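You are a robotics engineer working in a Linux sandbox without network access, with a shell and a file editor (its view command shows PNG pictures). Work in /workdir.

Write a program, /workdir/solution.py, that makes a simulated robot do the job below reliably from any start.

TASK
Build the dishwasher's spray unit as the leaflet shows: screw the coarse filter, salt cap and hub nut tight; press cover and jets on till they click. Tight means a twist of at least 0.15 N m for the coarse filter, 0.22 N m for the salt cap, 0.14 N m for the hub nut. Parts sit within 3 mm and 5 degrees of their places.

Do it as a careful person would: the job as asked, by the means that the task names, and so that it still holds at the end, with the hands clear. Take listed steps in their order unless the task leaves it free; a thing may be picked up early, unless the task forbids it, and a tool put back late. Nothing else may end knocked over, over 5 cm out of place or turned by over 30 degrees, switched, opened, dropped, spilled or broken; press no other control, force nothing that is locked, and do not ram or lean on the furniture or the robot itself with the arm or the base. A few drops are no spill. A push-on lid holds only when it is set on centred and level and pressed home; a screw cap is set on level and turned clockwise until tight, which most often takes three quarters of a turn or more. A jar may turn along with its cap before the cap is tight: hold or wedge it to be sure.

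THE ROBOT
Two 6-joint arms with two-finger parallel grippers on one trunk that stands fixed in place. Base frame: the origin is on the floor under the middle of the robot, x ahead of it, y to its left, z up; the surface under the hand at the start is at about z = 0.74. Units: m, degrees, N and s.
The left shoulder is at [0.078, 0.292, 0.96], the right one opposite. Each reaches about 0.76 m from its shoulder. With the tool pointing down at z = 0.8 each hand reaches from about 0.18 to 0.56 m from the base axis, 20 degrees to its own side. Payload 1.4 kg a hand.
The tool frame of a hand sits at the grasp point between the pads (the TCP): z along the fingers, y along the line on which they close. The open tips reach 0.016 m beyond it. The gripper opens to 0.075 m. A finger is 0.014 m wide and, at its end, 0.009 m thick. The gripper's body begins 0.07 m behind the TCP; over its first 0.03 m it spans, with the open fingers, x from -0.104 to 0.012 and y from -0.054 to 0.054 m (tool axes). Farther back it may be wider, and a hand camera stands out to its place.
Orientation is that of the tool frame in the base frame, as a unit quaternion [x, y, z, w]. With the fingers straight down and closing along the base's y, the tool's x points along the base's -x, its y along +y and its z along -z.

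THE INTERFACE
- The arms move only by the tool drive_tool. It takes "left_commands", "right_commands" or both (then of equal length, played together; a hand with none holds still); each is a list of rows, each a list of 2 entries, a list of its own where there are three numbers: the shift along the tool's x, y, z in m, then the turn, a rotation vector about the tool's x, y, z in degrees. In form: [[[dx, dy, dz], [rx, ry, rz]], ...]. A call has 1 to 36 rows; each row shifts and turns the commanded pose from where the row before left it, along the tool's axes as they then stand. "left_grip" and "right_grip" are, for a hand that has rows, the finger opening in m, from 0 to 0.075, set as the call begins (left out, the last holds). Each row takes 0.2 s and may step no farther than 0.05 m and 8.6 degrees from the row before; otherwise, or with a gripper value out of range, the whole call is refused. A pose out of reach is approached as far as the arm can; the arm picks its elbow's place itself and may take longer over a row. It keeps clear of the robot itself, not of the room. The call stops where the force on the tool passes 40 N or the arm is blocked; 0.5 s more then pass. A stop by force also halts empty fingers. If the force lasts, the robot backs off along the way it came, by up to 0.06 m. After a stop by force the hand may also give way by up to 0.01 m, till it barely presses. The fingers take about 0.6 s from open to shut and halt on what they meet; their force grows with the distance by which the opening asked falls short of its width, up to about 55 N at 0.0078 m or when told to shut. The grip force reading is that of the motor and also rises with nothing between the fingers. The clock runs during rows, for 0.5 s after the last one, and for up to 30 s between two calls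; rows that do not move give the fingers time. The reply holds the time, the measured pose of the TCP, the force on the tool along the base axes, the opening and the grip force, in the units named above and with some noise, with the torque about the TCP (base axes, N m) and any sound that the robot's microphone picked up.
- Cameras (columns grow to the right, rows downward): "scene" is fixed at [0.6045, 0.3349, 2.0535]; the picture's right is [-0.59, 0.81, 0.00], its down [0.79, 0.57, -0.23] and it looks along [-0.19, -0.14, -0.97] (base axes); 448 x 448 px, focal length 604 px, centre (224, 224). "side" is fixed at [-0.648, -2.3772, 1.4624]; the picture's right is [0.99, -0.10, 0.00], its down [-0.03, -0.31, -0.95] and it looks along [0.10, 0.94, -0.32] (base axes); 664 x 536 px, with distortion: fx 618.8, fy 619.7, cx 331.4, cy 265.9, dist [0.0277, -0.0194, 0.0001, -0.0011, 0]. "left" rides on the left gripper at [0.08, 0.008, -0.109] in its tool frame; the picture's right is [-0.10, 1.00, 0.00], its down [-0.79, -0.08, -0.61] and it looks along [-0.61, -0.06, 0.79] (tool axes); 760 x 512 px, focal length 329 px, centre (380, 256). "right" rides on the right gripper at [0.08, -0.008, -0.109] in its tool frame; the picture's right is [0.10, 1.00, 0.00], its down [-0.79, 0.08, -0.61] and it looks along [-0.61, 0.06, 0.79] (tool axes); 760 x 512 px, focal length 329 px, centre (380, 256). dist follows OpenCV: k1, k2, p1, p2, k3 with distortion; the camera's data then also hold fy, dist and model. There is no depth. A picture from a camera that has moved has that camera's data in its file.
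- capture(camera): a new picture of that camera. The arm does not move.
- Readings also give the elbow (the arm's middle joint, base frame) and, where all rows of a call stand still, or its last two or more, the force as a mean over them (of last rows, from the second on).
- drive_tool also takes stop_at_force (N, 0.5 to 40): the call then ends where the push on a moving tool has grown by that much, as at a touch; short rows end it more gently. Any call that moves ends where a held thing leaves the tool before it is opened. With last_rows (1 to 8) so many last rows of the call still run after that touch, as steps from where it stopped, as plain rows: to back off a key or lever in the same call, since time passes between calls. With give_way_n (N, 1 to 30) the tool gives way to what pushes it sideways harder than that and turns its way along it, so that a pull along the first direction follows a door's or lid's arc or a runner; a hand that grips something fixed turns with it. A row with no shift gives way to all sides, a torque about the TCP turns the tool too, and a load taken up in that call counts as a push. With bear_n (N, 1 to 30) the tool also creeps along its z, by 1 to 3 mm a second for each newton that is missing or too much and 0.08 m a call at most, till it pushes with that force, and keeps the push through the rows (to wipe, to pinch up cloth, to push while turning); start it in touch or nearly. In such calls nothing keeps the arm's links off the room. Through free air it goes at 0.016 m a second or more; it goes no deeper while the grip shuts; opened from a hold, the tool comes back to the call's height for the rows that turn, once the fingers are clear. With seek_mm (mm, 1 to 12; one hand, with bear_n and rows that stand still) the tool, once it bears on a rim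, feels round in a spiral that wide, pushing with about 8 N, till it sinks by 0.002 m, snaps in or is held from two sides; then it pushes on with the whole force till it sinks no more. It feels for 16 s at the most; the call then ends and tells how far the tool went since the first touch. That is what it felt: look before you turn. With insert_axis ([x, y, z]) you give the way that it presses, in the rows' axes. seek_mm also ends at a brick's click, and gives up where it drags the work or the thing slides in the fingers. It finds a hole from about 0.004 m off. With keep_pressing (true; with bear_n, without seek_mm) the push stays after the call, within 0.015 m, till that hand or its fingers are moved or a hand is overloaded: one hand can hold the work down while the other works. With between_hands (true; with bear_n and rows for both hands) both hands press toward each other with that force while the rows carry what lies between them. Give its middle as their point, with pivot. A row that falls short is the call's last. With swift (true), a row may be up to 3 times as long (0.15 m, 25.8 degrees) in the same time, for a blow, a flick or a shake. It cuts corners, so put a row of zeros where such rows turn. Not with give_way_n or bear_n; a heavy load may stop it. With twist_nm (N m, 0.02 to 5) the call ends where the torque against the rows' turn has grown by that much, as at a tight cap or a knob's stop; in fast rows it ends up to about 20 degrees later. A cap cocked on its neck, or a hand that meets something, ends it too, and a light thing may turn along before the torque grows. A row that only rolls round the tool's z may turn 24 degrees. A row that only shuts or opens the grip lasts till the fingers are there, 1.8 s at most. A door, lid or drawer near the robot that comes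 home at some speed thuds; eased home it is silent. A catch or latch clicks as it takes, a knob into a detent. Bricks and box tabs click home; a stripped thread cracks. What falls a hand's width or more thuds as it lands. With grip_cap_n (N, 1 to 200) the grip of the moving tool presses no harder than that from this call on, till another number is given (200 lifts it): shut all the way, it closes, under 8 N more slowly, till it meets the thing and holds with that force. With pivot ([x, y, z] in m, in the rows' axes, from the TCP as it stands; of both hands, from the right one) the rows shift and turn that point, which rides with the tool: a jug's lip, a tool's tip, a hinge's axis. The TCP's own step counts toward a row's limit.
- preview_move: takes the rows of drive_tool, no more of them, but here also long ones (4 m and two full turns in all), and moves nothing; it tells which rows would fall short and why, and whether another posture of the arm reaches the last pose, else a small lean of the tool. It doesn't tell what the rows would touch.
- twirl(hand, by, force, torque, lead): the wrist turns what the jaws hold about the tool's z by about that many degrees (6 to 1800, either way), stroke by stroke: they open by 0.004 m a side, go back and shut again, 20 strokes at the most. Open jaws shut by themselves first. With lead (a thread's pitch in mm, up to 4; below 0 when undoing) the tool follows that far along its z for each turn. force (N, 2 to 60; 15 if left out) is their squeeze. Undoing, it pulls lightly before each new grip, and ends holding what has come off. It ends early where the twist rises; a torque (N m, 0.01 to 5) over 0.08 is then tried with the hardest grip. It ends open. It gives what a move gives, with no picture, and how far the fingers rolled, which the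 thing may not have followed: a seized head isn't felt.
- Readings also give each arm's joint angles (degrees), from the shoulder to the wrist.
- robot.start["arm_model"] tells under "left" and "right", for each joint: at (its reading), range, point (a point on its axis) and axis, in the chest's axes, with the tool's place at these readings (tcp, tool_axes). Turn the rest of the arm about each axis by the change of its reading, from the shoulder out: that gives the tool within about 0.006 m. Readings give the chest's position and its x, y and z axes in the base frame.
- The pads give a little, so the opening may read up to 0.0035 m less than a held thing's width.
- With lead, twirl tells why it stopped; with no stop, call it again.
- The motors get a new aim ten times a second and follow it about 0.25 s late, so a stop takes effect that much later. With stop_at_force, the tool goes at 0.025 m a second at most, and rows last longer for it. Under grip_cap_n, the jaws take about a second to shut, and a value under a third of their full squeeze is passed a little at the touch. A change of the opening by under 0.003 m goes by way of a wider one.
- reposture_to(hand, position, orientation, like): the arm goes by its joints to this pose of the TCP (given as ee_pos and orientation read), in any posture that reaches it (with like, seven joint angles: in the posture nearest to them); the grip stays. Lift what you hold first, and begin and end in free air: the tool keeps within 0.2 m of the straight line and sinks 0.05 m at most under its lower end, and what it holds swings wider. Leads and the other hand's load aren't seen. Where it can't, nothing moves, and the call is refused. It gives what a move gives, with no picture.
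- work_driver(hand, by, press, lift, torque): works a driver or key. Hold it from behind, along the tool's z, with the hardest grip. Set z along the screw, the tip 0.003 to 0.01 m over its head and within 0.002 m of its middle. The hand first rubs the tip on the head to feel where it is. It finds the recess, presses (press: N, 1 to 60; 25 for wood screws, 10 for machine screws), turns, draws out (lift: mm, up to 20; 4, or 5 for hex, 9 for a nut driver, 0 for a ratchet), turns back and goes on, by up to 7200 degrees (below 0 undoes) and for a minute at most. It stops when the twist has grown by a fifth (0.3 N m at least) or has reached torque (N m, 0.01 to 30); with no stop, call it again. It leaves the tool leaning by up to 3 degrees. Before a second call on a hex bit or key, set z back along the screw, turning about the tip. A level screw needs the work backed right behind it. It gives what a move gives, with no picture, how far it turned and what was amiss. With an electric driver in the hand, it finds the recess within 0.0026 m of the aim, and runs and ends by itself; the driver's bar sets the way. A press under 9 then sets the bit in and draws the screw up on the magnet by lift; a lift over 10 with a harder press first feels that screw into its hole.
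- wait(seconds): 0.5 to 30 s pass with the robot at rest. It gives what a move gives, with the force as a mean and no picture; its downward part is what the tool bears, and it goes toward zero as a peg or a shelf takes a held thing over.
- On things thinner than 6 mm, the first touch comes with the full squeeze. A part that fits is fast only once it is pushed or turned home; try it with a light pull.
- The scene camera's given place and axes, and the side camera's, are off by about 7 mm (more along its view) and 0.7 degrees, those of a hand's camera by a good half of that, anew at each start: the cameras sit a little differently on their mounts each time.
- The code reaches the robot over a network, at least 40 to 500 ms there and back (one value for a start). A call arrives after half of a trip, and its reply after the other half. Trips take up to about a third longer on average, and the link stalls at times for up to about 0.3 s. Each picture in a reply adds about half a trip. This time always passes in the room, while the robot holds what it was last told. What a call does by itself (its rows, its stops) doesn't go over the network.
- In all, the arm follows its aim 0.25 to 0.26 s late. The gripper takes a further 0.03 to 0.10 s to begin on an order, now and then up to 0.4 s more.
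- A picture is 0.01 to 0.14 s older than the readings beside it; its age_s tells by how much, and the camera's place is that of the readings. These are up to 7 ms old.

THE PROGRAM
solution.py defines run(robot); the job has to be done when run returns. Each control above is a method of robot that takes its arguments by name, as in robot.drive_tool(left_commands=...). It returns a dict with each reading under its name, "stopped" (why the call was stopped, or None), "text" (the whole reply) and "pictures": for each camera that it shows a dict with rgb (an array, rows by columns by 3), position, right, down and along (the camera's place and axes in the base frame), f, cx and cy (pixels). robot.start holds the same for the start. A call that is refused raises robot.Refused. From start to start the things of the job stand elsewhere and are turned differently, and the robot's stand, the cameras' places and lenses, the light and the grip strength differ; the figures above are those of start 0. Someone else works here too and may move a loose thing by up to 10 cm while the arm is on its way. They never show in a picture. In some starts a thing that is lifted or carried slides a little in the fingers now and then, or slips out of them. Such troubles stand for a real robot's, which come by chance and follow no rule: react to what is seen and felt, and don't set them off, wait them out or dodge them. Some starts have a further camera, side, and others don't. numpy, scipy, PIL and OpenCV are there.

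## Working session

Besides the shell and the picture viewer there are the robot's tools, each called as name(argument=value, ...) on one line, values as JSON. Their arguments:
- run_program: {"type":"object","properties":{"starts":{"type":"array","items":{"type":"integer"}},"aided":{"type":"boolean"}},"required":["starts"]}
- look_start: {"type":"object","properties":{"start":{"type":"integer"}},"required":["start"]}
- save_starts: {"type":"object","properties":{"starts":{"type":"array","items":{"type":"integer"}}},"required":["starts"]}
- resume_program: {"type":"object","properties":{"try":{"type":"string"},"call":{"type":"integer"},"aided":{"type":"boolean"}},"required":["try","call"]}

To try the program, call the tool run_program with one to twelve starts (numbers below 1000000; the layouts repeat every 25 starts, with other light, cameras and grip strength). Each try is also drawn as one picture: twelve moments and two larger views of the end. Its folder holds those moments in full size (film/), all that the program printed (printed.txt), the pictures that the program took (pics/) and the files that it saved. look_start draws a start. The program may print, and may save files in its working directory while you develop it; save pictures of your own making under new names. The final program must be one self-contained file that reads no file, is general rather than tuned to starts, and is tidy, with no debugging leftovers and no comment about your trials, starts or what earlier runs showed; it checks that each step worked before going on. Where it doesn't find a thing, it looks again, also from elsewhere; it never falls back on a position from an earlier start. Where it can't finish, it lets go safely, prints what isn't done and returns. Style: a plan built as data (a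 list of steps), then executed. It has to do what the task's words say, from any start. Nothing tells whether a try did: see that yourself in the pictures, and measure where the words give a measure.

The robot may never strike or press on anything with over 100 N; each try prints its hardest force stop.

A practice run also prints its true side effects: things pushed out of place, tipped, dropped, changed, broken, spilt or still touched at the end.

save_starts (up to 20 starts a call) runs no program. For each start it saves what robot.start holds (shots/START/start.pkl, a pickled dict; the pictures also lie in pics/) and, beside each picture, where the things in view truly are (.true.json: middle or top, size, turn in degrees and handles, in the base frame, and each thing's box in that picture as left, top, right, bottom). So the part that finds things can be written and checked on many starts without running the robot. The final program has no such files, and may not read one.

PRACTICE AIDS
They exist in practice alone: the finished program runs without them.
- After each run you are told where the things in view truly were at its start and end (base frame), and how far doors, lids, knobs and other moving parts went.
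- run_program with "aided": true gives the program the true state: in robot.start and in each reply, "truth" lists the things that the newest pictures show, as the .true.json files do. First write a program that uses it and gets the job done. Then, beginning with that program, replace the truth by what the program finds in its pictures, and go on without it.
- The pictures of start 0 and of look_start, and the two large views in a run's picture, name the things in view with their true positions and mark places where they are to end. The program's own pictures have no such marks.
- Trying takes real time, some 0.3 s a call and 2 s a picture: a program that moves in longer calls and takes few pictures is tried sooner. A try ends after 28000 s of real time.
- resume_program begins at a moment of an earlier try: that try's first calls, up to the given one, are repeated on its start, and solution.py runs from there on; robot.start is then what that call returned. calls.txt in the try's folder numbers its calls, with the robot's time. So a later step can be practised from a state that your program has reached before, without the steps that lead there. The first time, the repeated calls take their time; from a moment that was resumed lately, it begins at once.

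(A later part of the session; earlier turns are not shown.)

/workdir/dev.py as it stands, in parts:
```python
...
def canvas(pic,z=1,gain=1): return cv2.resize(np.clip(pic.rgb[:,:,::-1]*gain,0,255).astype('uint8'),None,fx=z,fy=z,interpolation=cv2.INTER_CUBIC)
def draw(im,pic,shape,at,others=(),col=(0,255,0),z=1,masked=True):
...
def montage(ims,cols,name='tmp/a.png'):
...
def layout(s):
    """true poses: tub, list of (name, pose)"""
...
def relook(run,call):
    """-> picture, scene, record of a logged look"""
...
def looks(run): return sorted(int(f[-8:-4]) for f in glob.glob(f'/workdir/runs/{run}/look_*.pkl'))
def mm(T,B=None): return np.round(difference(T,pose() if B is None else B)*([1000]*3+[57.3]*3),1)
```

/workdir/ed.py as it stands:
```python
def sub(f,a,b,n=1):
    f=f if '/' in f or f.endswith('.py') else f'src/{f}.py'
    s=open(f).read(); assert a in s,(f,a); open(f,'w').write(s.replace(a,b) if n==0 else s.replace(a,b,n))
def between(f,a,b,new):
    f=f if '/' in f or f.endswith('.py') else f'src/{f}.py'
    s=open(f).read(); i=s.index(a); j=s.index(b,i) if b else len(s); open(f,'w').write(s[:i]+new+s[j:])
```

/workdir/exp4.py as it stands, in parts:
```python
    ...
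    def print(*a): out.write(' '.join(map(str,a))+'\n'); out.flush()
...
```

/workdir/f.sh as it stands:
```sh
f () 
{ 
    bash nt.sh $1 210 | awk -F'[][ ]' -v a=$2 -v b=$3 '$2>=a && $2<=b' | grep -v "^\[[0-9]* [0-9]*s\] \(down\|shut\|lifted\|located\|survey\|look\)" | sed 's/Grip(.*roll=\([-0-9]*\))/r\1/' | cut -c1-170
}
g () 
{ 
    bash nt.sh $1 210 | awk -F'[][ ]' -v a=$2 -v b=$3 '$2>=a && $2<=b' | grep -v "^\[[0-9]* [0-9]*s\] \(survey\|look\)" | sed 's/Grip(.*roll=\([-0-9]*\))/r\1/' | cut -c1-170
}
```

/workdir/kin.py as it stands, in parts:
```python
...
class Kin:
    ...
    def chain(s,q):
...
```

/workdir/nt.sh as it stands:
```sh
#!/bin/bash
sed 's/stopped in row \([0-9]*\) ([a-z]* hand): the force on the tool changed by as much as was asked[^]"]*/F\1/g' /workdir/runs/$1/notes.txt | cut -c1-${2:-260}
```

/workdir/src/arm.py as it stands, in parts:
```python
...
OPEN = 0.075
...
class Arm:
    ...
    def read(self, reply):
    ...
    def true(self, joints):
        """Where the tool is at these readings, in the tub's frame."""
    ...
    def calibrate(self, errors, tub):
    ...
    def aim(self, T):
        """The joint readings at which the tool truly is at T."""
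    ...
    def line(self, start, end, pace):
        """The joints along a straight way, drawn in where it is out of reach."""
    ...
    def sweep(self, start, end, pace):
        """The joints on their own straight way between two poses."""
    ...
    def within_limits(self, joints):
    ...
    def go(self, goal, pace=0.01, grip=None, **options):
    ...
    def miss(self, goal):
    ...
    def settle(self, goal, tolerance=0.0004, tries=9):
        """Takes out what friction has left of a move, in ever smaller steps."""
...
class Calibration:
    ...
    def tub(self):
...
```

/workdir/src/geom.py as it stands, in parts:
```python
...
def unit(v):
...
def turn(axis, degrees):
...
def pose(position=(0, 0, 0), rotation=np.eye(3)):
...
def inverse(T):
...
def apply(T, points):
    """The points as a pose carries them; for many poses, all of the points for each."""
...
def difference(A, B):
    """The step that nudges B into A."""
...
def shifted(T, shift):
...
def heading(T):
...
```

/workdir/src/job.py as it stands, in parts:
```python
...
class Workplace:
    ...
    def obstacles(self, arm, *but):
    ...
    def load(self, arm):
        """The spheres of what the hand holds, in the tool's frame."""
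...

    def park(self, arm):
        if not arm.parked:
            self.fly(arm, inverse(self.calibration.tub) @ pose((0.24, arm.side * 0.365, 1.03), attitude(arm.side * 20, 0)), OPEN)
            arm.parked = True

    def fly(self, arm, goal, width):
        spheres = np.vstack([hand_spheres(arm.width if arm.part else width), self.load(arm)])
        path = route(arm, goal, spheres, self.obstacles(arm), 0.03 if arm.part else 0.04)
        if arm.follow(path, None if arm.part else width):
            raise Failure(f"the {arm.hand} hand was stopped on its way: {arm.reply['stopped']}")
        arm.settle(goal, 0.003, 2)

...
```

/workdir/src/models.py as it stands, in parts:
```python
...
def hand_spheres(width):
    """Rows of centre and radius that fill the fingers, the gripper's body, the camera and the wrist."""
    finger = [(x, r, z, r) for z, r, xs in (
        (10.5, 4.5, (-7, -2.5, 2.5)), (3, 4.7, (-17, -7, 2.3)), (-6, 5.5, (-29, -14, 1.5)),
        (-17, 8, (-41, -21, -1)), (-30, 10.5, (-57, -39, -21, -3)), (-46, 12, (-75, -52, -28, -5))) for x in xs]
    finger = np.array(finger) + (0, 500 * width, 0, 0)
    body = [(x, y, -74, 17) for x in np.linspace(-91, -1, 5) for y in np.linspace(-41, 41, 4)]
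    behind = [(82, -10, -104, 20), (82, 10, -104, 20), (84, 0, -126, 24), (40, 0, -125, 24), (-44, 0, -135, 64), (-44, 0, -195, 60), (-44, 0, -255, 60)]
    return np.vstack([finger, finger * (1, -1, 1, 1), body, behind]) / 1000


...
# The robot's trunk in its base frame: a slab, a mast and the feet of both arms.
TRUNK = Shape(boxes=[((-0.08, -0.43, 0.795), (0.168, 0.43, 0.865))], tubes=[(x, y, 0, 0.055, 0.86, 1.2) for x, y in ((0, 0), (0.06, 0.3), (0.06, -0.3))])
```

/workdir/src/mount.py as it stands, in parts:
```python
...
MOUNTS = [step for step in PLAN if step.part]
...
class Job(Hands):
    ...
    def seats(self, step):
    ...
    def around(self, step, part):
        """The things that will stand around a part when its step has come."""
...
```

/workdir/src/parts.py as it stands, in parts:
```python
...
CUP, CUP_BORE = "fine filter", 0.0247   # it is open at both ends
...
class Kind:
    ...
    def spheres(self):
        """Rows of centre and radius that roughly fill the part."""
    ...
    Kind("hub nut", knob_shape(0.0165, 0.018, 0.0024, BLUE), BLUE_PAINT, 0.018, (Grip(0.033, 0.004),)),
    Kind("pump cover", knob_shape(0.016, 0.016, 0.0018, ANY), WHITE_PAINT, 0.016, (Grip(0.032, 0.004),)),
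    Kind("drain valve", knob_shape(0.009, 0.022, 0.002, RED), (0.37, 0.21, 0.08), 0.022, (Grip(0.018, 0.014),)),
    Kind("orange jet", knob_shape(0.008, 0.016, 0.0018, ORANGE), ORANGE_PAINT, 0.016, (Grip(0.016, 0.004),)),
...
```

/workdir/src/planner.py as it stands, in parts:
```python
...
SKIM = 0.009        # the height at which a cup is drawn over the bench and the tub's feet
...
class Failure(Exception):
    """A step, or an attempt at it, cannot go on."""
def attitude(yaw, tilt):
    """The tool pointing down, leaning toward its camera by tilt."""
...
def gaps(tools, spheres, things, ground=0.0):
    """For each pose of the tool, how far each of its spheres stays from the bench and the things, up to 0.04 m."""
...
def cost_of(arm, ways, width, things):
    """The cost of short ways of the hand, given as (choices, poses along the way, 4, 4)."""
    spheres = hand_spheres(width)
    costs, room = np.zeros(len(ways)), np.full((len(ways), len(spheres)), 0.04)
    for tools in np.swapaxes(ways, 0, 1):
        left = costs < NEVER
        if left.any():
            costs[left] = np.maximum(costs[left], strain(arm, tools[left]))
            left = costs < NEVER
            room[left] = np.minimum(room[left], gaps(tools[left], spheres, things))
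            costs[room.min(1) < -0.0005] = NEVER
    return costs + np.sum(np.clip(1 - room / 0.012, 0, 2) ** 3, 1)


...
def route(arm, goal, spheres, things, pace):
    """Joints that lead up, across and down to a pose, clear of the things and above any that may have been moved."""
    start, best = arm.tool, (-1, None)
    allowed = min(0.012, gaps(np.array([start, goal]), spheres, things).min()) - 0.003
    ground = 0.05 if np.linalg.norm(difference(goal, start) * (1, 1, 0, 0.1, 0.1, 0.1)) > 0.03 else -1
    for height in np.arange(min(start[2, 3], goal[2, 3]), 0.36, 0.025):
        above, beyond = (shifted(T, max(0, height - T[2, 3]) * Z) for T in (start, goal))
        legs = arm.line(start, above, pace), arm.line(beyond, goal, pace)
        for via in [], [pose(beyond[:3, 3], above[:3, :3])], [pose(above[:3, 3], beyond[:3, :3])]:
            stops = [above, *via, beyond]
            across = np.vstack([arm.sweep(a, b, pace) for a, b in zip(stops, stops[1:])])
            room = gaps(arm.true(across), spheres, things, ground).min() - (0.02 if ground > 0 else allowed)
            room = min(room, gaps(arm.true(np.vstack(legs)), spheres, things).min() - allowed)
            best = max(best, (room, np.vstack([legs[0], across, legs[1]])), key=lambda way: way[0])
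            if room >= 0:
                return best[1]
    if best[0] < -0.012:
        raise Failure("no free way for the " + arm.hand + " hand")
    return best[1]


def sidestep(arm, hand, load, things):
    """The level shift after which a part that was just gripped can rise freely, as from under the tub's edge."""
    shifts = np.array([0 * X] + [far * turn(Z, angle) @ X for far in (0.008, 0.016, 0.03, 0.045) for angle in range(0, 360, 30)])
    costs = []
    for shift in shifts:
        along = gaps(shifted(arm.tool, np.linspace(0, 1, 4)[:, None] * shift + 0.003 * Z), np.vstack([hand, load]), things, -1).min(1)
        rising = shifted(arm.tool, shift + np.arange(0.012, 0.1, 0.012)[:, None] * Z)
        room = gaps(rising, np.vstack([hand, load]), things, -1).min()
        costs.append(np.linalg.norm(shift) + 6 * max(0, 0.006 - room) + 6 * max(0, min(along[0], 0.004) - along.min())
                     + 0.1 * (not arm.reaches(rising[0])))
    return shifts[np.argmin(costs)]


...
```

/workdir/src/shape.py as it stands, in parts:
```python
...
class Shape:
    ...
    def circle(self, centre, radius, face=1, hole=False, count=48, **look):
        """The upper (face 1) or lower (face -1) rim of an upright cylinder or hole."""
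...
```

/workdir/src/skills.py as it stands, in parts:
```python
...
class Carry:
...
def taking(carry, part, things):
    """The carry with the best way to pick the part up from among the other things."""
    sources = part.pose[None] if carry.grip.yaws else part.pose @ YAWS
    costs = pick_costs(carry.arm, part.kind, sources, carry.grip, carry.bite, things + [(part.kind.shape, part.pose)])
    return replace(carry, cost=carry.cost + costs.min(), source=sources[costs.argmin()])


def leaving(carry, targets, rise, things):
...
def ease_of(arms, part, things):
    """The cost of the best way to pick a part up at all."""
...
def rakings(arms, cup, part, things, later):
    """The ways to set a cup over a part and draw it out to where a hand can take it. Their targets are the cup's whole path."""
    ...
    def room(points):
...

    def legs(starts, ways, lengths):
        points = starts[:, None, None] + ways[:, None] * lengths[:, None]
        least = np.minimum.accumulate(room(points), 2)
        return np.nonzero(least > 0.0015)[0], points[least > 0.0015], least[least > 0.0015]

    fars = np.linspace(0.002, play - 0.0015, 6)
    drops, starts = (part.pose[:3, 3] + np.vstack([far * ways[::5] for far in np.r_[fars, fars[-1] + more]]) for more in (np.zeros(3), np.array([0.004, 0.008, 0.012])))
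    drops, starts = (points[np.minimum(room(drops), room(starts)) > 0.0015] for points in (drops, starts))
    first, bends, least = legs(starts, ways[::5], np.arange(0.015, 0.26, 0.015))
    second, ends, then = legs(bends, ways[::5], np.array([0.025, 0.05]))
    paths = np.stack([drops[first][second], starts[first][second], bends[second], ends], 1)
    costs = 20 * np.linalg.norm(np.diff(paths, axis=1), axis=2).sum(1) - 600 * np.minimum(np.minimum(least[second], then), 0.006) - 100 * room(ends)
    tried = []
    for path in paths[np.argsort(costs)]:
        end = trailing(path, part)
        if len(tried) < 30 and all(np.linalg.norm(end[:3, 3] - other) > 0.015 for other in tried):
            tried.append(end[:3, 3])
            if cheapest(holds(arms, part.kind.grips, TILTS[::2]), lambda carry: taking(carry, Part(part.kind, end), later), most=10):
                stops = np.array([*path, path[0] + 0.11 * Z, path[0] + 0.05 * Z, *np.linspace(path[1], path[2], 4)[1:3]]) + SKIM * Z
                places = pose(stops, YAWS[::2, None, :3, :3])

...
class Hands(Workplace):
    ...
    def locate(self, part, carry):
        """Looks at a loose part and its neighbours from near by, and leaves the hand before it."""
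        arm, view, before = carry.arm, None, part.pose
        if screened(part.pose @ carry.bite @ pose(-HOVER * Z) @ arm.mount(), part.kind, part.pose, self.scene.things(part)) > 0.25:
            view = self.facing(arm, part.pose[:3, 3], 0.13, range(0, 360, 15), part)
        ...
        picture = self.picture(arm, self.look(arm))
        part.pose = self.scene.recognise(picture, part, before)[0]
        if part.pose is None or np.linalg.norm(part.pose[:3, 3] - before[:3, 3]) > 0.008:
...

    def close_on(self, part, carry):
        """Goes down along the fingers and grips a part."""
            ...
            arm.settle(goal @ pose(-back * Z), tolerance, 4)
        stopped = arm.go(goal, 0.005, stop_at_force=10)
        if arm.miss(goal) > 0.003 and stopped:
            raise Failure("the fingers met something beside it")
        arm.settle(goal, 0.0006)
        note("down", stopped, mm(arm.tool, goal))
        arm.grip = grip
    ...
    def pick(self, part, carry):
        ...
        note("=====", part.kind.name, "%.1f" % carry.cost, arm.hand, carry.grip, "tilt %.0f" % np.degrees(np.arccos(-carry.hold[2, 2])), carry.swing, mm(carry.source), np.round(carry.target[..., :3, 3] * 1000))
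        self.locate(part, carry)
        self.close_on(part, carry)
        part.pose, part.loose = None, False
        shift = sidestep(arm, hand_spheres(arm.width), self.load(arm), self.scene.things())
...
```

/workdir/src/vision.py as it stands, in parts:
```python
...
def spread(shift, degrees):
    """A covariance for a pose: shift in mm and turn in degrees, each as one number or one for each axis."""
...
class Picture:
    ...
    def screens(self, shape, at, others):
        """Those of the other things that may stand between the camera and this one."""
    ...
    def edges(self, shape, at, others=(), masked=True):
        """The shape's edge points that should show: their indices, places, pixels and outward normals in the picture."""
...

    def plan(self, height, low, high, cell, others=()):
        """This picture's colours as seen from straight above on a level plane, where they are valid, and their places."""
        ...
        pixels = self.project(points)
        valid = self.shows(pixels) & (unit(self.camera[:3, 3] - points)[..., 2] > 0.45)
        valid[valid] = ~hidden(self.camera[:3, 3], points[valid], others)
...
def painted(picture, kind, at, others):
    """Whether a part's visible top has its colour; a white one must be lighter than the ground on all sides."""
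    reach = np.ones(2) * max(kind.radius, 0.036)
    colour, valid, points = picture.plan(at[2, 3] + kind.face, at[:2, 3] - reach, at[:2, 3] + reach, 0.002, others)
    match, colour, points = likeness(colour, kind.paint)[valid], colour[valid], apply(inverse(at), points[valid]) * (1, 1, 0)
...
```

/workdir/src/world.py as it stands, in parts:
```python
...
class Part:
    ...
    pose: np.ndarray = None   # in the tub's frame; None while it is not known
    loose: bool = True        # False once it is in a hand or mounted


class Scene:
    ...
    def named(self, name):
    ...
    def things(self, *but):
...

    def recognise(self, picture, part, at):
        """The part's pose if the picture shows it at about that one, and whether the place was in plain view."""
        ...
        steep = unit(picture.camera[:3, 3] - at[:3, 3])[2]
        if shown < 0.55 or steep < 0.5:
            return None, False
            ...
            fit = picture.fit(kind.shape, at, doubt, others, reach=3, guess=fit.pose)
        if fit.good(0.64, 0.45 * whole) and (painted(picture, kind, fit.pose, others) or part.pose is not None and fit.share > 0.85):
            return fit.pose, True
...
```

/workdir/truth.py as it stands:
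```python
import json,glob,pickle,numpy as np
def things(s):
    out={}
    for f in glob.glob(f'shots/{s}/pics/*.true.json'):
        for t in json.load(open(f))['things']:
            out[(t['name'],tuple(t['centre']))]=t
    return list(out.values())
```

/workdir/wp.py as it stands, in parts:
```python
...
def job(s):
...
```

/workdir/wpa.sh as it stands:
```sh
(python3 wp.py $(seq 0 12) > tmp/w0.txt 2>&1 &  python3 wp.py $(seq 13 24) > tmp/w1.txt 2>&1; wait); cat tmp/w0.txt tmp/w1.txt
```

View /workdir/tmp/a.png

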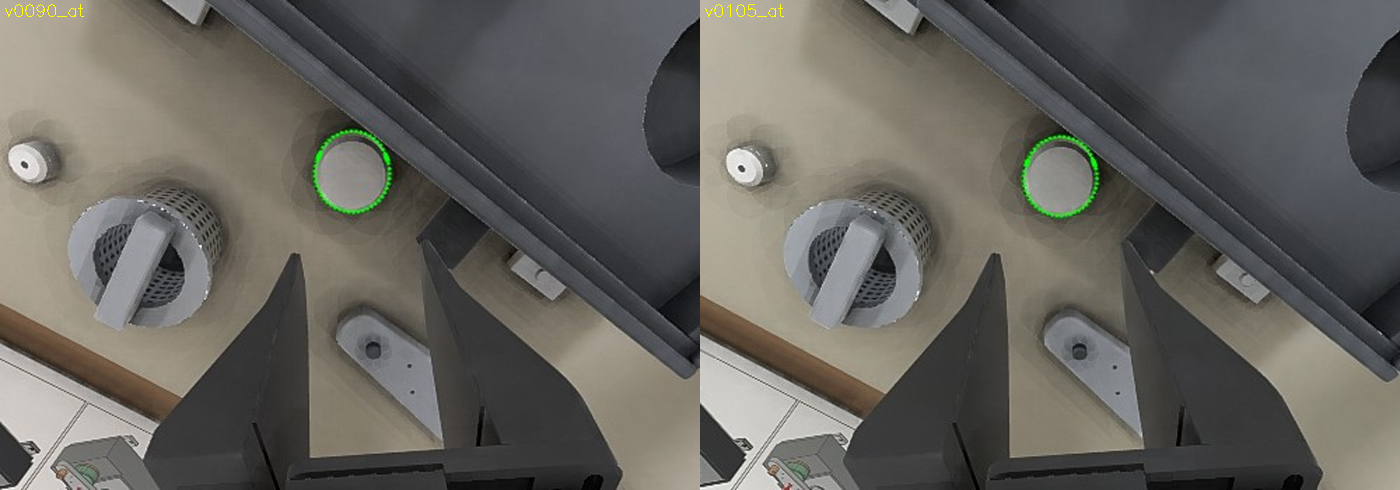

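```bash
cd /workdir; cat > an31.py <<'EOF'
from dev import *
print(looks('032_start16'))
ims=[]
for c,name in ((79,'drain valve'),(82,'drain valve'),(204,'pump cover'),(213,'pump cover')):
    try: pic,S,d=relook('032_start16',c)
    except Exception as e: continue
    p=S.named(name)[0]; im=canvas(pic); draw(im,pic,p.kind.shape,p.pose); ims.append(im[:400,100:660])
    others=pic.screens(p.kind.shape,p.pose,S.things(p)); whole=len(pic.edges(p.kind.shape,p.pose,masked=False)[0])
    fit=pic.fit(p.kind.shape,p.pose,spread((8,8,0),0),others,reach=9)
    print(c,mm(p.pose),whole,len(pic.edges(p.kind.shape,p.pose,others)[0]),unit(pic.camera[:3,3]-p.pose[:3,3])[2],fit.share,fit.count,mm(fit.pose,p.pose),painted(pic,p.kind,fit.pose,others))
montage(ims,3)
EOF
python3 an31.py
```

```text
[2, 4, 9, 12, 15, 23, 28, 32, 37, 40, 43, 46, 50, 56, 59, 65, 68, 72, 75, 82, 86, 89, 92, 114, 123, 141, 160, 169, 182, 197, 204, 209, 213, 217, 221, 225, 228, 232, 235, 239, 244]
82 [ 185.4 -169.3    0.    -0.    -0.    18. ] 70 70 0.4944731330155871 1.0 70 [-0.2  1.6 -0.   0.   0.   0. ] False
204 [ 213.4 -224.2    0.    -0.    -0.    24. ] 66 66 0.44182447369551914 0.8636363636363636 57 [ 0.5 -0.1  0.   0.  -0.   0. ] False
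213 [ 215.1 -223.5   -0.    -0.     0.    24. ] 66 66 0.4425077718554831 0.8484848484848485 56 [-0.3 -3.6  0.   0.  -0.   0. ] False
```

View /workdir/tmp/a.png

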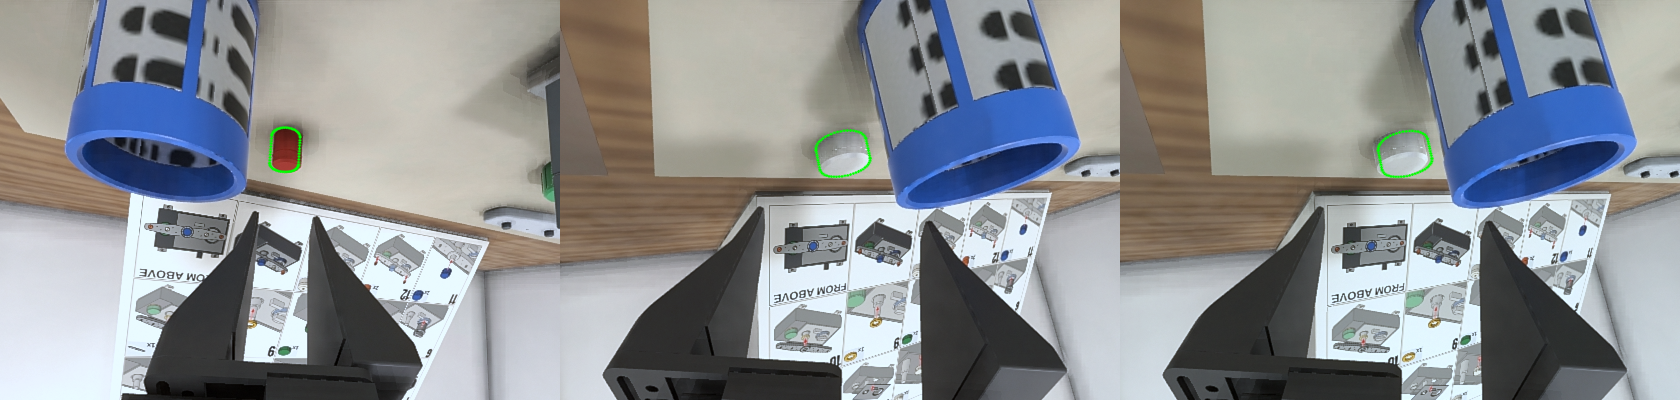

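```bash
cd /workdir; cat > an32.py <<'EOF'
from wp import *
def state(run,s,calls):
    w=job(s)
    for c in calls:
        d=pickle.load(open(f'runs/{run}/look_{c:04d}.pkl','rb')); tub=d['tub']; w.calibration.place=np.r_[tub[:2,3],heading(tub)]
        for a in w.arms: a.calibrate(a.errors,tub)
        w.scene.fixed[3]=TRUNK,inverse(tub)
        for p,T,l in zip(w.scene.parts,d['poses'],d['loose']): p.pose,p.loose=T,l
        arm=w.arms[d['hand']=='right']; arm.joints=arm.aim(d['camera']@inverse(d['mount'])); arm.width=d['width']
        if d['held'] is not None: arm.part,arm.hold=w.scene.parts[d['held']],d['hold']
    return w,arm
def why(w,arm,T):
    sp=np.vstack([hand_spheres(arm.width),w.load(arm)])
    return [(k,round(gaps(T[None],sp,[t],-1).min()*1000),int(gaps(T[None],sp,[t],-1).argmin())) for k,t in enumerate(w.obstacles(arm)) if gaps(T[None],sp,[t],-1).min()<.02]
if __name__=='__main__':
  for run,s,calls in (('032_start4',4,(4,17)),('032_start22',22,(7,3)),('032_start3',3,looks('032_start3')[-3:])):
    w,arm=state(run,s,calls); goal=inverse(w.calibration.tub) @ pose((0.24, arm.side * 0.365, 1.03), attitude(arm.side * 20, 0))
    print(run,arm.hand,mm(arm.tool),arm.joints,why(w,arm,arm.tool),why(w,arm,goal),mm(w.arms[1].tool))
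    print([ (round(T[2,3],2),why(w,arm,T)) for T in arm.true(arm.sweep(arm.tool,goal,.06))])
EOF
python3 an32.py; . f.sh; g 032_start3 490 540
```

```text
032_start4 left [ -5.9  10.6 257.6 108.5 134.2  -9.4] [ 46.86  19.58  76.55  76.02  84.12 -30.53] [] [(1, -1, 43)] [ -11.  -290.2  277.9   -0.   179.4    1.8]
[(np.float64(0.26), []), (np.float64(0.26), []), (np.float64(0.27), []), (np.float64(0.28), []), (np.float64(0.28), []), (np.float64(0.29), []), (np.float64(0.29), []), (np.float64(0.29), [(1, 8, 43)]), (np.float64(0.29), [(1, -1, 43)])]
032_start22 left [-94.4 298.8 258.2   0.7 179.3  -0.2] [ 0.24  4.33 96.19 79.49 89.89 -0.22] [] [(1, -37, 43)] [   0.4 -296.9  259.9   -0.9  178.5    0.7]
[(np.float64(0.27), []), (np.float64(0.28), [(1, -17, 43)]), (np.float64(0.29), [(1, -37, 43)])]
032_start3 left [-22.  240.2  58.3  95.3 117.2 -29.5] [-12.51  34.92 103.47  42.78  55.92 -90.88] [(1, 10, 66)] [] [-248.  -592.6  274.7    0.3  179.4   -0.9]
[(np.float64(0.06), [(1, 11, 66)]), (np.float64(0.07), [(1, 11, 66)]), (np.float64(0.09), [(1, 10, 62)]), (np.float64(0.11), [(1, 11, 62)]), (np.float64(0.14), [(1, 17, 66)]), (np.float64(0.17), []), (np.float64(0.2), []), (np.float64(0.22), []), (np.float64(0.25), []), (np.float64(0.27), []), (np.float64(0.28), []), (np.float64(0.29), []), (np.float64(0.29), [])]
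[491 958s] down None [-0.3  0.6  0.5  0.5  0.2  0.1]
[492 959s] shut 0.0328 29.5 [ 0.4  0.4  0.1  0.4  0.1 -0. ]
[493 962s] lifted 0.0328 [0. 0. 0.] ['stops so far: 1, the hardest at 40 N']
[496 968s] in hand 0.90 72 / 0.93 74 [ 0.  -0.1  0.2 -0.1 -0.3  0. ] [-0.6 -0.1  1.1 -0.3 -1.1  0. ]
[496 968s] base 0.90 90 [ 0.7  1.3  0.2  0.1 -0.   0.3]
[507 979s] presented [-1.1  0.4 35.6  0.2  0.3  0.2]
[508 983s] lowered 8 ['stops so far: 1, the hardest at 40 N', "F17"] [-1.2 -1.3  0.9 -0.3  0.2  0. ] [-0.2, 0.4, 0.0]
[513 988s] base 0.96 97 [ 0.4  0.7  0.3  0.1 -0.1  0.1]
[513 988s] mounted 0.98 60 [-0.   0.5  1.  -0.4 -0.3 -0. ]
[513 988s] ===== spray arm 15.3 left r0 tilt 34 0 [208.9 168.2   0.    0.   -0.   84.9] [-89. 220.   0.]
[517 1001s] located spray arm [0.7 2.  0.6 0.  0.  0.5]
[522 1008s] down None [-0.2  0.4 -0.7 -0.2  0.1 -0.1]
[523 1009s] shut 0.0065 36.5 [ 0.6  0.7 -0.4 -0.   0.  -0.2]
[524 1012s] lifted 0.0065 [0. 0. 0.] ['stops so far: 1, the hardest at 40 N']
[529 1025s] in hand 0.57 112 / 0.58 113 [ 0.2  0.   0.8  0.6 -0.5  0.7] [ 0.1  0.1  0.9  0.7 -0.6  0.7]
[531 1029s] aside ['stops so far: 1, the hardest at 40 N', "F8"] [ 2.  -1.2 -0.8  0.  -0.3  0.3]
[534 1033s] ===== spray arm 3.2 left r0 tilt 0 0 [-87.  218.8  -0.    0.    0.   12.3] [  0.   0. 107.]
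[534 1033s] FAILURE lay spray arm no free way for the left hand
[535 1036s] ===== spray arm 3.2 left r0 tilt 0 0 [-87.  218.8  -0.    0.    0.   12.3] [  0.   0. 107.]
[535 1036s] FAILURE lay spray arm no free way for the left hand
[536 1039s] ===== spray arm 3.2 left r0 tilt 0 0 [-87.  218.8  -0.    0.    0.   12.3] [  0.   0. 107.]
[536 1039s] FAILURE lay spray arm no free way for the left hand
[537 1043s] ===== spray arm 3.2 left r0 tilt 0 0 [-87.  218.8  -0.    0.    0.   12.3] [  0.   0. 107.]
[537 1043s] FAILURE lay spray arm no free way for the left hand
[537 1043s] ===== spray arm 3.2 left r0 tilt 0 0 [-87.  218.8  -0.    0.    0.   12.3] [  0.   0. 107.]
[537 1043s] FAILURE lay spray arm no free way for the left hand
[537 1043s] ===== spray arm 3.2 left r0 tilt 0 0 [-87.  218.8  -0.    0.    0.   12.3] [  0.   0. 107.]
[537 1043s] FAILURE lay spray arm no free way for the left hand
```

```bash
cd /workdir; cat > an33.py <<'EOF'
from an32 import *
w,arm=state('032_start3',3,looks('032_start3')[-3:]); p=arm.part; p.pose=pose((-.087,.2188,0),turn(Z,12.3)); arm.part=None
T=shifted(p.pose@arm.hold@pose(-.02*Z),.03*Z); arm.joints=arm.aim(T); arm.width=.075
print(mm(arm.tool),arm.joints,why(w,arm,arm.tool)); print(arm.chain.limits.T)
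for h in (.1,.15,.2,.25,.3): U=shifted(T,(h-T[2,3])*Z); print(h,arm.aim(U),why(w,arm,arm.true(arm.within_limits(arm.aim(U)))))
EOF
python3 an33.py
```

```text
[-20.2 250.5  76.9  94.9 117.4 -29.1] [-13.93  33.48 100.91  47.3   56.03 -92.13] [(1, 1, 66)]
[[-148.  -88.   28.  -88.    2. -118.]
 [ 173.  118.  175.   88.  178.  118.]]
0.1 [-13.92  31.13  98.79  51.77  56.03 -92.11] [(1, 1, 66)]
0.15 [-13.89  27.29  92.57  61.83  56.03 -92.08] [(1, 1, 66)]
0.2 [-13.86  25.28  83.95  72.44  56.03 -92.04] [(1, 1, 66)]
0.25 [-13.83  25.42  72.37  83.86  56.03 -92.  ] [(1, 1, 66)]
0.3 [-13.8   28.54  56.05  97.02  56.02 -91.97] [(1, -3, 62)]
```

```bash
cd /workdir; cat > an34.py <<'EOF'
from wp import *
ims=[]
for s in (3,4,22,29,11,36):
    st=pickle.load(open(f'shots/{s}/start.pkl','rb')); tub,_=layout(s); p=st['pictures']['scene']; cam=read(p); im=cv2.resize(p['rgb'][:,:,::-1].copy(),(448,448)); k=448/p['rgb'].shape[0]
    for z,col in ((0,(0,0,255)),(.25,(0,255,0))):
        P=apply(inverse(cam)@tub,[(x,.415,z) for x in np.linspace(-.5,.4,19)]); u=P[:,:2]/P[:,2:]*p['f']+(p['cx'],p['cy'])
        for q in u*k: cv2.circle(im,tuple(np.int32(q)),2,col,-1)
    ims.append(im)
montage(ims,3)
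EOF
python3 an34.py
```

```text
(no output)
```

View /workdir/tmp/a.png

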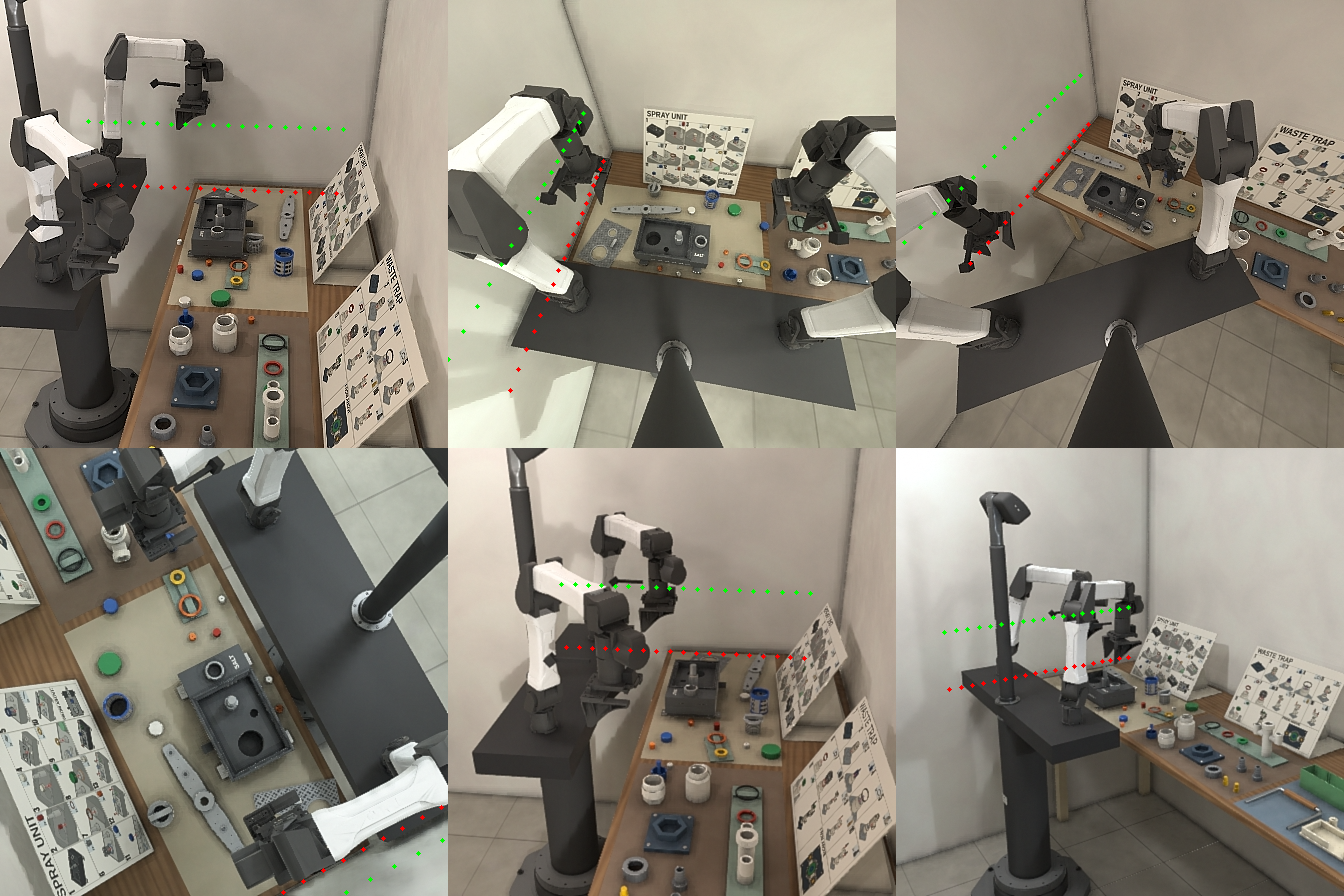

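```bash
cd /workdir; . f.sh; bash nt.sh 032_start10 200 | grep -E "=====|survey|rake" | sed 's/Grip(.*roll=\([-0-9]*\))/r\1/' | cut -c1-150 | awk '/survey/{n++; if(n%3) next} {print}' | head -40; python3 - <<'EOF'
from dev import *
for c in looks('032_start10')[8:40:6]:
    d=pickle.load(open(f'runs/032_start10/look_{c:04d}.pkl','rb')); print(c,[None if T is None else np.round(T[:2,3]*1000).tolist() for T in d['poses'][-4:]])
EOF
bash nt.sh 032_start9 200 | grep -E "turned|regripped" | cut -c1-130 | awk 'NR<=14 || NR>50'
```

```text
[39 114s] survey left ['pump cover', 'white jet']
[53 150s] survey left ['pump cover', 'white jet']
[66 190s] survey right ['pump cover']
[69 196s] ===== drain valve 6.3 right r0 tilt 10 0 [ -25.5 -325.8   -0.    -0.    -0.    36. ] [-36.  40.  44.]
[87 222s] ===== drain valve 6.3 right r0 tilt 10 0 [ -25.8 -325.1   -0.    -0.    -0.    36. ] [-36.  40.  44.]
[94 236s] ===== drain valve 11.9 right r0 tilt 14 0 [-107.1 -368.1    0.     0.     0.    30. ] [170. -80.   0.]
[113 281s] ===== drain valve 6.5 left r0 tilt 0 0 [ 170.2  -81.4    0.    -0.    -0.  -149.9] [-36.  40.  44.]
[160 363s] ===== pump cover 12.7 right r0 tilt 21 0 [-115.  -261.3    0.    -0.    -0.    42. ] [  37. -360.    0.]
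[184 410s] ===== pump cover 5.6 right r0 tilt 0 0 [  34.8 -361.2    0.     0.     0.    12.2] [-36.  40.  58.]
[221 466s] ===== mesh plate 10.8 left r0 tilt 10 0 [ 30.  248.2   0.   -0.    0.  160.7] [ 0. 50. 78.]
[247 521s] ===== fine filter 4.0 left r0 tilt 0 0 [130.8   0.8  -0.   -0.    0.  -90. ] [ 0. 95. 23.]
[282 592s] ===== coarse filter 8.2 right r0 tilt 7 0 [ 187.8 -182.7   -0.    -0.    -0.    68.2] [ -91. -200.    0.]
[306 643s] ===== coarse filter 4.2 left r0 tilt 0 195 [ -93.2 -202.3    0.     0.     0.    18.1] [ 0. 95. 48.]
[350 736s] ===== salt seal 3.3 right r0 tilt 0 0 [  -1.5 -194.1   14.     0.    -0.   -42. ] [  0. -78.  78.]
[383 793s] ===== salt cap 5.3 right r0 tilt 10 195 [ 194.8 -314.6    0.    -0.    -0.    12. ] [  0. -78.  83.]
[437 928s] ===== bearing washer 2.8 right r0 tilt 0 0 [  -5. -268.   14.   -0.   -0.   48.] [  0.   0. 101.]
[463 974s] ===== spray arm 3.2 left r0 tilt 0 0 [200.3 235.9   0.5   0.   -0.   87.7] [  0.   0. 107.]
[503 1042s] ===== hub nut 5.0 right r0 tilt 0 195 [ 133.7 -392.3    0.    -0.    -0.     6. ] [  0.   0. 123.]
[625 1360s] ===== orange jet 5.1 left r0 tilt 0 0 [ -84.9 -127.8    0.     0.     0.   -78. ] [  -0. -130.  120.]
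[674 1458s] survey left ['orange jet']
[685 1480s] survey left ['orange jet']
[699 1518s] survey right []
[699 1518s] ===== orange jet 20.4 right r-7 tilt 7 0 [  71.1 -120.6   -0.    -0.     0.   -66. ] [   9. -360.    0.]
[724 1574s] ===== orange jet 3.2 right r0 tilt 0 0 [   9.1 -359.7    0.     0.     0.    11.9] [  18. -129.  120.]
30 [[-127.0, 38.0], [-84.0, -129.0], [80.0, -290.0], None]
56 [[-127.0, 38.0], [-85.0, -129.0], [81.0, -293.0], None]
94 [[-126.0, 39.0], [-85.0, -128.0], [80.0, -292.0], [70.0, -140.0]]
167 [[-126.0, 39.0], [-85.0, -128.0], [81.0, -291.0], [70.0, -140.0]]
237 [[-126.0, 39.0], [-85.0, -128.0], [81.0, -291.0], [70.0, -140.0]]
301 [[-126.0, 39.0], [-85.0, -128.0], [81.0, -291.0], [70.0, -140.0]]
[238 481s] turned 195 False [ 0.9 -0.5  2.8] [1.9, -0.4, 0.6] [-0.02, 0.06, 0.05] []
[246 496s] regripped 0.0107 [  0.7   0.1   3.1   0.   -0.2 -14.8]
[247 502s] turned 278 True [ 0.8 -0.6  2.5] [-0.7, 0.5, -2.2] [-0.09, 0.04, -0.1] []
[248 503s] turned 278 True [ 0.4 -0.5  2.5] [-0.4, -0.2, -1.1] [0.05, -0.03, 0.05] []
[249 504s] turned 278 True [ 0.3 -0.8  2.3] [-3.5, -0.1, -1.5] [0.16, -0.04, 0.28] []
[250 506s] turned 279 True [ 0.2 -1.5  2.5] [-2.6, -0.1, -0.4] [0.18, -0.05, 0.43] []
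[251 507s] turned 280 True [ 0.7 -1.5  2.6] [0.9, -0.7, 0.8] [0.13, 0.0, 0.5] []
[353 697s] turned 150 False [ 1.1 -0.4  5.7] [0.3, -0.7, 2.3] [0.02, -0.29, 0.06] []
[358 708s] regripped 0.0507 [-0.3 -0.7  5.4  0.   0.1  0.2]
[359 719s] turned 299 False [-0.  -1.3  4.3] [1.4, -0.9, 2.2] [0.01, 0.51, 0.06] []
[366 732s] regripped 0.0504 [ 0.3 -0.6  3.4  0.  -0.3  0.2]
[367 741s] turned 449 False [ 0.2 -1.3  2.2] [3.3, -2.8, 0.4] [0.11, -0.05, 0.02] []
[371 752s] regripped 0.0506 [-0.3 -0.5  1.4  0.   0.1  0.7]
[372 762s] turned 599 False [ 0.6 -0.9 -0.2] [0.6, -0.6, 2.4] [-0.01, -0.03, 0.05] []
[676 1394s] turned 1995 True [ 1.4 -0.9 -0.5] [-2.3, 1.7, -0.6] [-0.01, -0.05, 0.3] []
[677 1395s] turned 1997 True [ 1.5 -1.2 -0.3] [-1.5, 0.6, -0.6] [0.05, -0.24, 0.3] []
[678 1396s] turned 1998 True [ 1.6 -1.1 -0.3] [0.7, -1.4, 0.3] [0.2, 0.12, 0.31] []
[679 1398s] turned 1999 True [ 1.5 -1.3 -0.4] [-0.8, -0.6, 0.6] [-0.01, -0.03, 0.69] []
[680 1399s] turned 1999 True [ 1.5 -1.3 -0.4] [-2.3, 0.2, -0.1] [-0.1, -0.13, 0.9] []
```

```bash
cd /workdir; cat > an35.py <<'EOF'
from an32 import *
w,arm=state('032_start10',10,[c for c in looks('032_start10') if c<247][-4:]); arm.part=None
print(mm(w.calibration.tub))
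for st in MOUNTS[:3]:
    p=w.scene.named(st.part)[0]; p.pose,p.loose,w.placed[st]=w.seats(st)[0],False,p
part=w.scene.named('orange jet')[0]; step=MOUNTS[-3]; cup=w.scene.named(CUP)[0]; things=w.scene.things(part)
print(mm(part.pose),ease_of(w.arms,part,things),len(rakings(w.arms,cup,part,things,w.around(step,part))))
rim = np.c_[cup.kind.shape.edges[::3, :3] + SKIM * Z, np.zeros(len(cup.kind.shape.edges[::3]))]
body = np.vstack([rim, (0, 0, 0.004, part.kind.radius)])
for y in np.arange(.2,-.2,-.04):
    print('%4.0f'%(y*1000),np.round(gaps(pose(np.array([(x,y,0) for x in np.arange(-.116,-.104,.001)])),body,things,-1).min(1)*1000,1))
EOF
python3 an35.py
```

```text
[310.   85.2 740.    0.    0.    0.3]
[-125.7   38.7    0.    -0.     0.    -0. ] 1000.0 0
 200 [-2.9 -1.9 -0.9  0.1  1.1  2.1  3.1  4.1  5.1  6.1  7.1  8.1  9.1]
 160 [-2.7 -1.7 -0.7  0.3  1.3  2.   2.   2.   2.   2.   2.   2.   2. ]
 120 [-2.6 -1.6 -0.6  0.4  1.4  2.   1.   0.  -1.  -2.  -3.  -4.  -5. ]
  80 [-2.4 -1.4 -0.4  0.6  1.6  2.6  3.6  4.6  5.6  5.4  4.4  3.4  2.4]
  40 [-2.2 -1.2 -0.2  0.8  1.8  2.8  3.8  4.8  5.8  5.4  4.4  3.4  2.4]
  -0 [-2.  -1.  -0.   1.   2.   3.   4.   5.   6.   5.4  4.4  3.4  2.4]
 -40 [-1.8 -0.8  0.2  1.2  2.2  3.2  4.2  5.2  6.2  5.4  4.4  3.4  2.4]
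 -80 [-1.7 -0.7  0.3  1.3  2.   2.   1.   0.  -1.  -2.  -3.  -4.  -5. ]
-120 [-3.8 -4.6 -5.3 -5.6 -5.6 -5.2 -4.6 -3.8 -2.9 -2.  -1.1 -0.1  0.8]
-160 [-1.3 -0.3  0.7  1.7  2.7  3.7  4.7  4.2  3.5  2.9  2.3  1.8  1.4]
```

```bash
cd /workdir; python3 - <<'EOF'
from ed import *
# hand model: front outer edges of the fingers
sub('models','''(-46, 12, (-75, -52, -28, -5))) for x in xs]
    finger = np.array(finger) + (0, 500 * width, 0, 0)''','''(-46, 12, (-75, -52, -28, -5))) for x in xs]
    edge = [(2.5, y, z, 4) for y, z in ((12, -23), (15.5, -36), (18.5, -47), (21, -58))]
    finger = np.array(finger + edge) + (0, 500 * width, 0, 0)''')
sub('models','(0.168, 0.43, 0.865)','(0.1665, 0.43, 0.865)')
sub('planner','''    return costs + np.sum(np.clip(1 - room / 0.012, 0, 2) ** 3, 1)''','''    tightest = room[:, spheres[:, 2] < -0.015].min(1)
    return costs + np.sum(np.clip(1 - room / 0.012, 0, 2) ** 3, 1) + 12 * np.clip(1 - tightest / 0.007, 0, 2) ** 2''')
between('planner','    start, best = arm.tool, (-1, None)','def sidestep','''    start, ways = arm.tool, []
    allowed = min(0.012, gaps(np.array([start, goal]), spheres, things).min()) - 0.003
    ground = 0.05 if np.linalg.norm(difference(goal, start) * (1, 1, 0, 0.1, 0.1, 0.1)) > 0.03 else -1
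    for height in np.arange(min(start[2, 3], goal[2, 3]), 0.36, 0.025):
        above, beyond = (shifted(T, max(0, height - T[2, 3]) * Z) for T in (start, goal))
        legs = arm.line(start, above, pace), arm.line(beyond, goal, pace)
        for via in [], [pose(beyond[:3, 3], above[:3, :3])], [pose(above[:3, 3], beyond[:3, :3])]:
            stops = [above, *via, beyond]
            across = np.vstack([arm.sweep(a, b, pace) for a, b in zip(stops, stops[1:])])
            path = np.vstack([legs[0], across, legs[1]])
            needed = gaps(arm.true(path), spheres, things).min() - allowed
            wished = gaps(arm.true(across), spheres, things, ground).min() - 0.02 if ground > 0 else 0
            if min(needed, wished) >= 0:
                return path
            ways.append((3 * min(needed, 0) + min(wished, 0) - 0.02 * height, needed, path))
    _, needed, path = max(ways, key=lambda way: way[0])
    if needed < -0.012:
        raise Failure("no free way for the " + arm.hand + " hand")
    return path


''')
between('job','    def park(self, arm):','    def fly(','''    def park(self, arm):
        if not arm.parked:
            goals = inverse(self.calibration.tub) @ pose([(0.24, arm.side * y, 1.03) for y in (0.365, 0.33, 0.295, 0.26)], attitude(arm.side * 20, 0))
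            self.fly(arm, goals[np.argmax(np.minimum(gaps(goals, hand_spheres(OPEN), self.scene.fixed).min(1), 0.015))], OPEN)
            arm.parked = True

''')
# flat views of known parts
sub('vision','def plan(self, height, low, high, cell, others=()):','def plan(self, height, low, high, cell, others=(), steep=0.45):')
sub('vision','[..., 2] > 0.45)','[..., 2] > steep)')
sub('vision','at[:2, 3] + reach, 0.002, others)','at[:2, 3] + reach, 0.002, others, 0.2)')
sub('world','if shown < 0.55 or steep < 0.5:','if shown < 0.55 or steep < flattest:')
sub('world','def recognise(self, picture, part, at):','def recognise(self, picture, part, at, flattest=0.5):')
sub('world','part.pose is not None and fit.share > 0.85','part.pose is not None and fit.share > 0.82')
sub('skills','self.scene.recognise(picture, part, before)[0]','self.scene.recognise(picture, part, before, 0.25)[0]')
# grips that failed are shunned
sub('world','''    loose: bool = True        # False once it is in a hand or mounted
''','''    loose: bool = True        # False once it is in a hand or mounted
    shunned: tuple = ()       # poses of the tool in which taking it has failed
''')
sub('skills','''things + [(part.kind.shape, part.pose)])
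''','''things + [(part.kind.shape, part.pose)])
    for tool in part.shunned:
        costs += 8 * (np.linalg.norm(difference(sources @ carry.bite, tool) * np.repeat((20, 3), 3), axis=1) < 1)
''')
sub('skills','''        self.locate(part, carry)
        self.close_on(part, carry)
        part.pose, part.loose = None, False''','''        part.shunned += (part.pose @ carry.bite,)
        self.locate(part, carry)
        self.close_on(part, carry)
        part.pose, part.loose, part.shunned = None, False, ()''')
sub('skills','''        stopped = arm.go(goal, 0.005, stop_at_force=10)
        if arm.miss(goal) > 0.003 and stopped:
            raise Failure("the fingers met something beside it")
        arm.settle(goal, 0.0006)
''','''        stopped = arm.go(goal, 0.005, stop_at_force=10)
        if arm.miss(goal) > 0.003 and stopped and arm.go(goal, 0.005, stop_at_force=12) and arm.miss(goal) > 0.003 or arm.settle(goal, 0.0006) > 0.003:
            raise Failure("the fingers met something beside it")
''')
between('skills','    def legs(starts','    tried = []','''    grid = np.stack(np.meshgrid(*[np.arange(-0.026, 0.0261, 0.001)] * 2, 0), -1).reshape(-1, 3)
    drops, starts = part.pose[:3, 3] + np.array([unit(grid) * np.minimum(np.linalg.norm(grid, axis=1), play - 0.0015)[:, None], grid])
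    first = np.minimum(np.minimum(room(drops), room(starts)), 0.006) - 0.03 * np.linalg.norm(grid, axis=1)
    drops, starts, first = (values[np.argsort(-first)[:600:3]] for values in (drops, starts, first))
    bends = starts[:, None, None] + ways[::5, None] * np.arange(0.015, 0.26, 0.015)[:, None]
    least = np.minimum(np.minimum.accumulate(np.array([room(points) for points in bends]), 2), first[:, None, None])
    way, length = np.nonzero(least.max(0) > 0.001)
    start = least.argmax(0)[way, length]
    ends = bends[start, way, length][:, None, None] + ways[::5, None] * np.array([[0.025], [0.05]])
    then = np.minimum(np.minimum.accumulate(room(ends), 2), least[start, way, length][:, None, None])
    bend, ends = np.nonzero(then > 0.001)[0], ends[then > 0.001]
    paths = np.stack([drops[start][bend], starts[start][bend], bends[start, way, length][bend], ends], 1)
    costs = 20 * np.linalg.norm(np.diff(paths, axis=1), axis=2).sum(1) - 600 * then[then > 0.001] - 100 * room(ends)
''')
EOF
python3 an35.py | head -2;  bash wpa.sh
```

```text
[310.   85.2 740.    0.    0.    0.3]
[-125.7   38.7    0.    -0.     0.    -0. ] 1000.0 1
0 35s mesh:L11 [ >fine:l7 RAKE [-93.  42.] [[-108.0, 43.0], [-111.0, 43.0], [-111.0, 193.0], [-68.0, 218.0]]  ] >coarse:l9t28 >salt:r10 salt:L4s150 >orange:r10
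1 14s [ ] >coarse:l8 salt:R8t10s150 >white:r8
2 16s [ ] >coarse:r6a >salt:r9 salt:L4s150
3 35s >pump:r11 [ >orange:r9 ] >fine:r13t43 >fine:l12t39 >coarse:l21r-7 salt:R8t10s150 >bearing:r15 >spray:l16t34P >hub:r9 >orange:r6
4 46s >mesh:l19 mesh:L14 [ >fine:r8 >fine:l3 RAKE [-97.  55.] [[-111.0, 56.0], [-111.0, 56.0], [-111.0, 191.0], [-68.0, 216.0]]  ] coarse:L6t10 salt:R6t10s150 FAIL white jet[-106.  -15.] >white:r12
5 20s [ >orange:r41 ] >fine:r12 coarse:L7t10 salt:R6t10s150 >hub:r7
6 29s mesh:L10 [ >fine:l9 RAKE [-101.   55.] [[-111.0, 55.0], [-111.0, 55.0], [-111.0, 190.0], [-68.0, 215.0]]  ] >coarse:r9 salt:R6t10s150
7 20s drain:R11 >pump:l15 [ >white:r8 ] >fine:r17t39 coarse:L6t10 salt:R8t10s150 >hub:r7 >orange:r7 >white:r12t34
8 30s >pump:r8 [ >white:l19a ] >fine:l10t34 >coarse:r9 salt:L5t10 >bearing:r11 >spray:l14P >hub:r11t28
9 25s [ ] >coarse:r12t34 >salt:r12t28 salt:L4s150 >bearing:r12 >spray:l14t28P >orange:r10
10 30s >pump:r17 mesh:L10 [ >fine:l15 RAKE [-127.   39.] [[-112.0, 39.0], [-111.0, 39.0], [-111.0, 204.0], [-68.0, 229.0]]  ] >coarse:r10 salt:R6s70 hub:R6t10
11 19s drain:R11 [ ] >fine:l11t34 >coarse:r13t28 >salt:r14t28 salt:L4s150 >spray:l12P >orange:r10 >white:r9
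12 25s drain:R11 >pump:r19t34 >mesh:l11 [ ] >coarse:r10t28 >salt:r11t28 salt:L4s150 >spray:l14P >hub:r7 >orange:l12t34 >white:r7
13 24s >mesh:l9 [ >white:l12 ] >salt:r7 salt:L4s150 >hub:r7
14 21s pump:L12 [ ] >coarse:l13t39 >salt:r12t34 salt:L4s150 >hub:r7 >orange:r13 >white:r8
15 24s >pump:l16t34 [ ] fine:L12 >coarse:r9a salt:R8s70 >hub:r8 >orange:r9 >white:r7
16 29s >drain:r17t39 >pump:r25r15t43 pump:R27t34 [ >salt:l12 ] >fine:l14t43 coarse:L6t10 salt:L5t10 >bearing:r12 >spray:l15t34P >hub:r8
17 31s >mesh:l11 [ ] >fine:l11t34 >coarse:l6 salt:L4s150 >bearing:r12 >spray:l13P >hub:r7 >orange:r13a
18 22s mesh:L14 [ >orange:l13 ] >coarse:r8 salt:R6s70 hub:R6t10
19 16s >drain:r6 [ ] >coarse:l12t39 >salt:r12 salt:L4s150 >spray:l14t28P
20 37s >pump:r9 mesh:L14 [ >fine:l10t34 RAKE [ 91. -32.] [[106.0, -32.0], [107.0, -32.0], [130.0, 7.0], [130.0, 32.0]]  ] >fine:l10t28 coarse:L7t10 >salt:r12t34 salt:L4s150 >spray:l13P >hub:r7 white:R15
21 11s [ ] >salt:r11t28 salt:L4s150
22 35s >pump:r16 >mesh:l19t39 mesh:L31t34W [ ] >coarse:r11a coarse:R6t10 salt:R6s70 >spray:r24t28P orange:R14
23 34s >mesh:l14 mesh:L10 [ ] >fine:r13t34 >coarse:r12t34 salt:R5s110 >spray:l13P hub:R8t10 >orange:r15a >orange:r10t28 >white:r12
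24 17s [ ] >salt:l8 salt:L4s150 >hub:r11 >orange:r6
```

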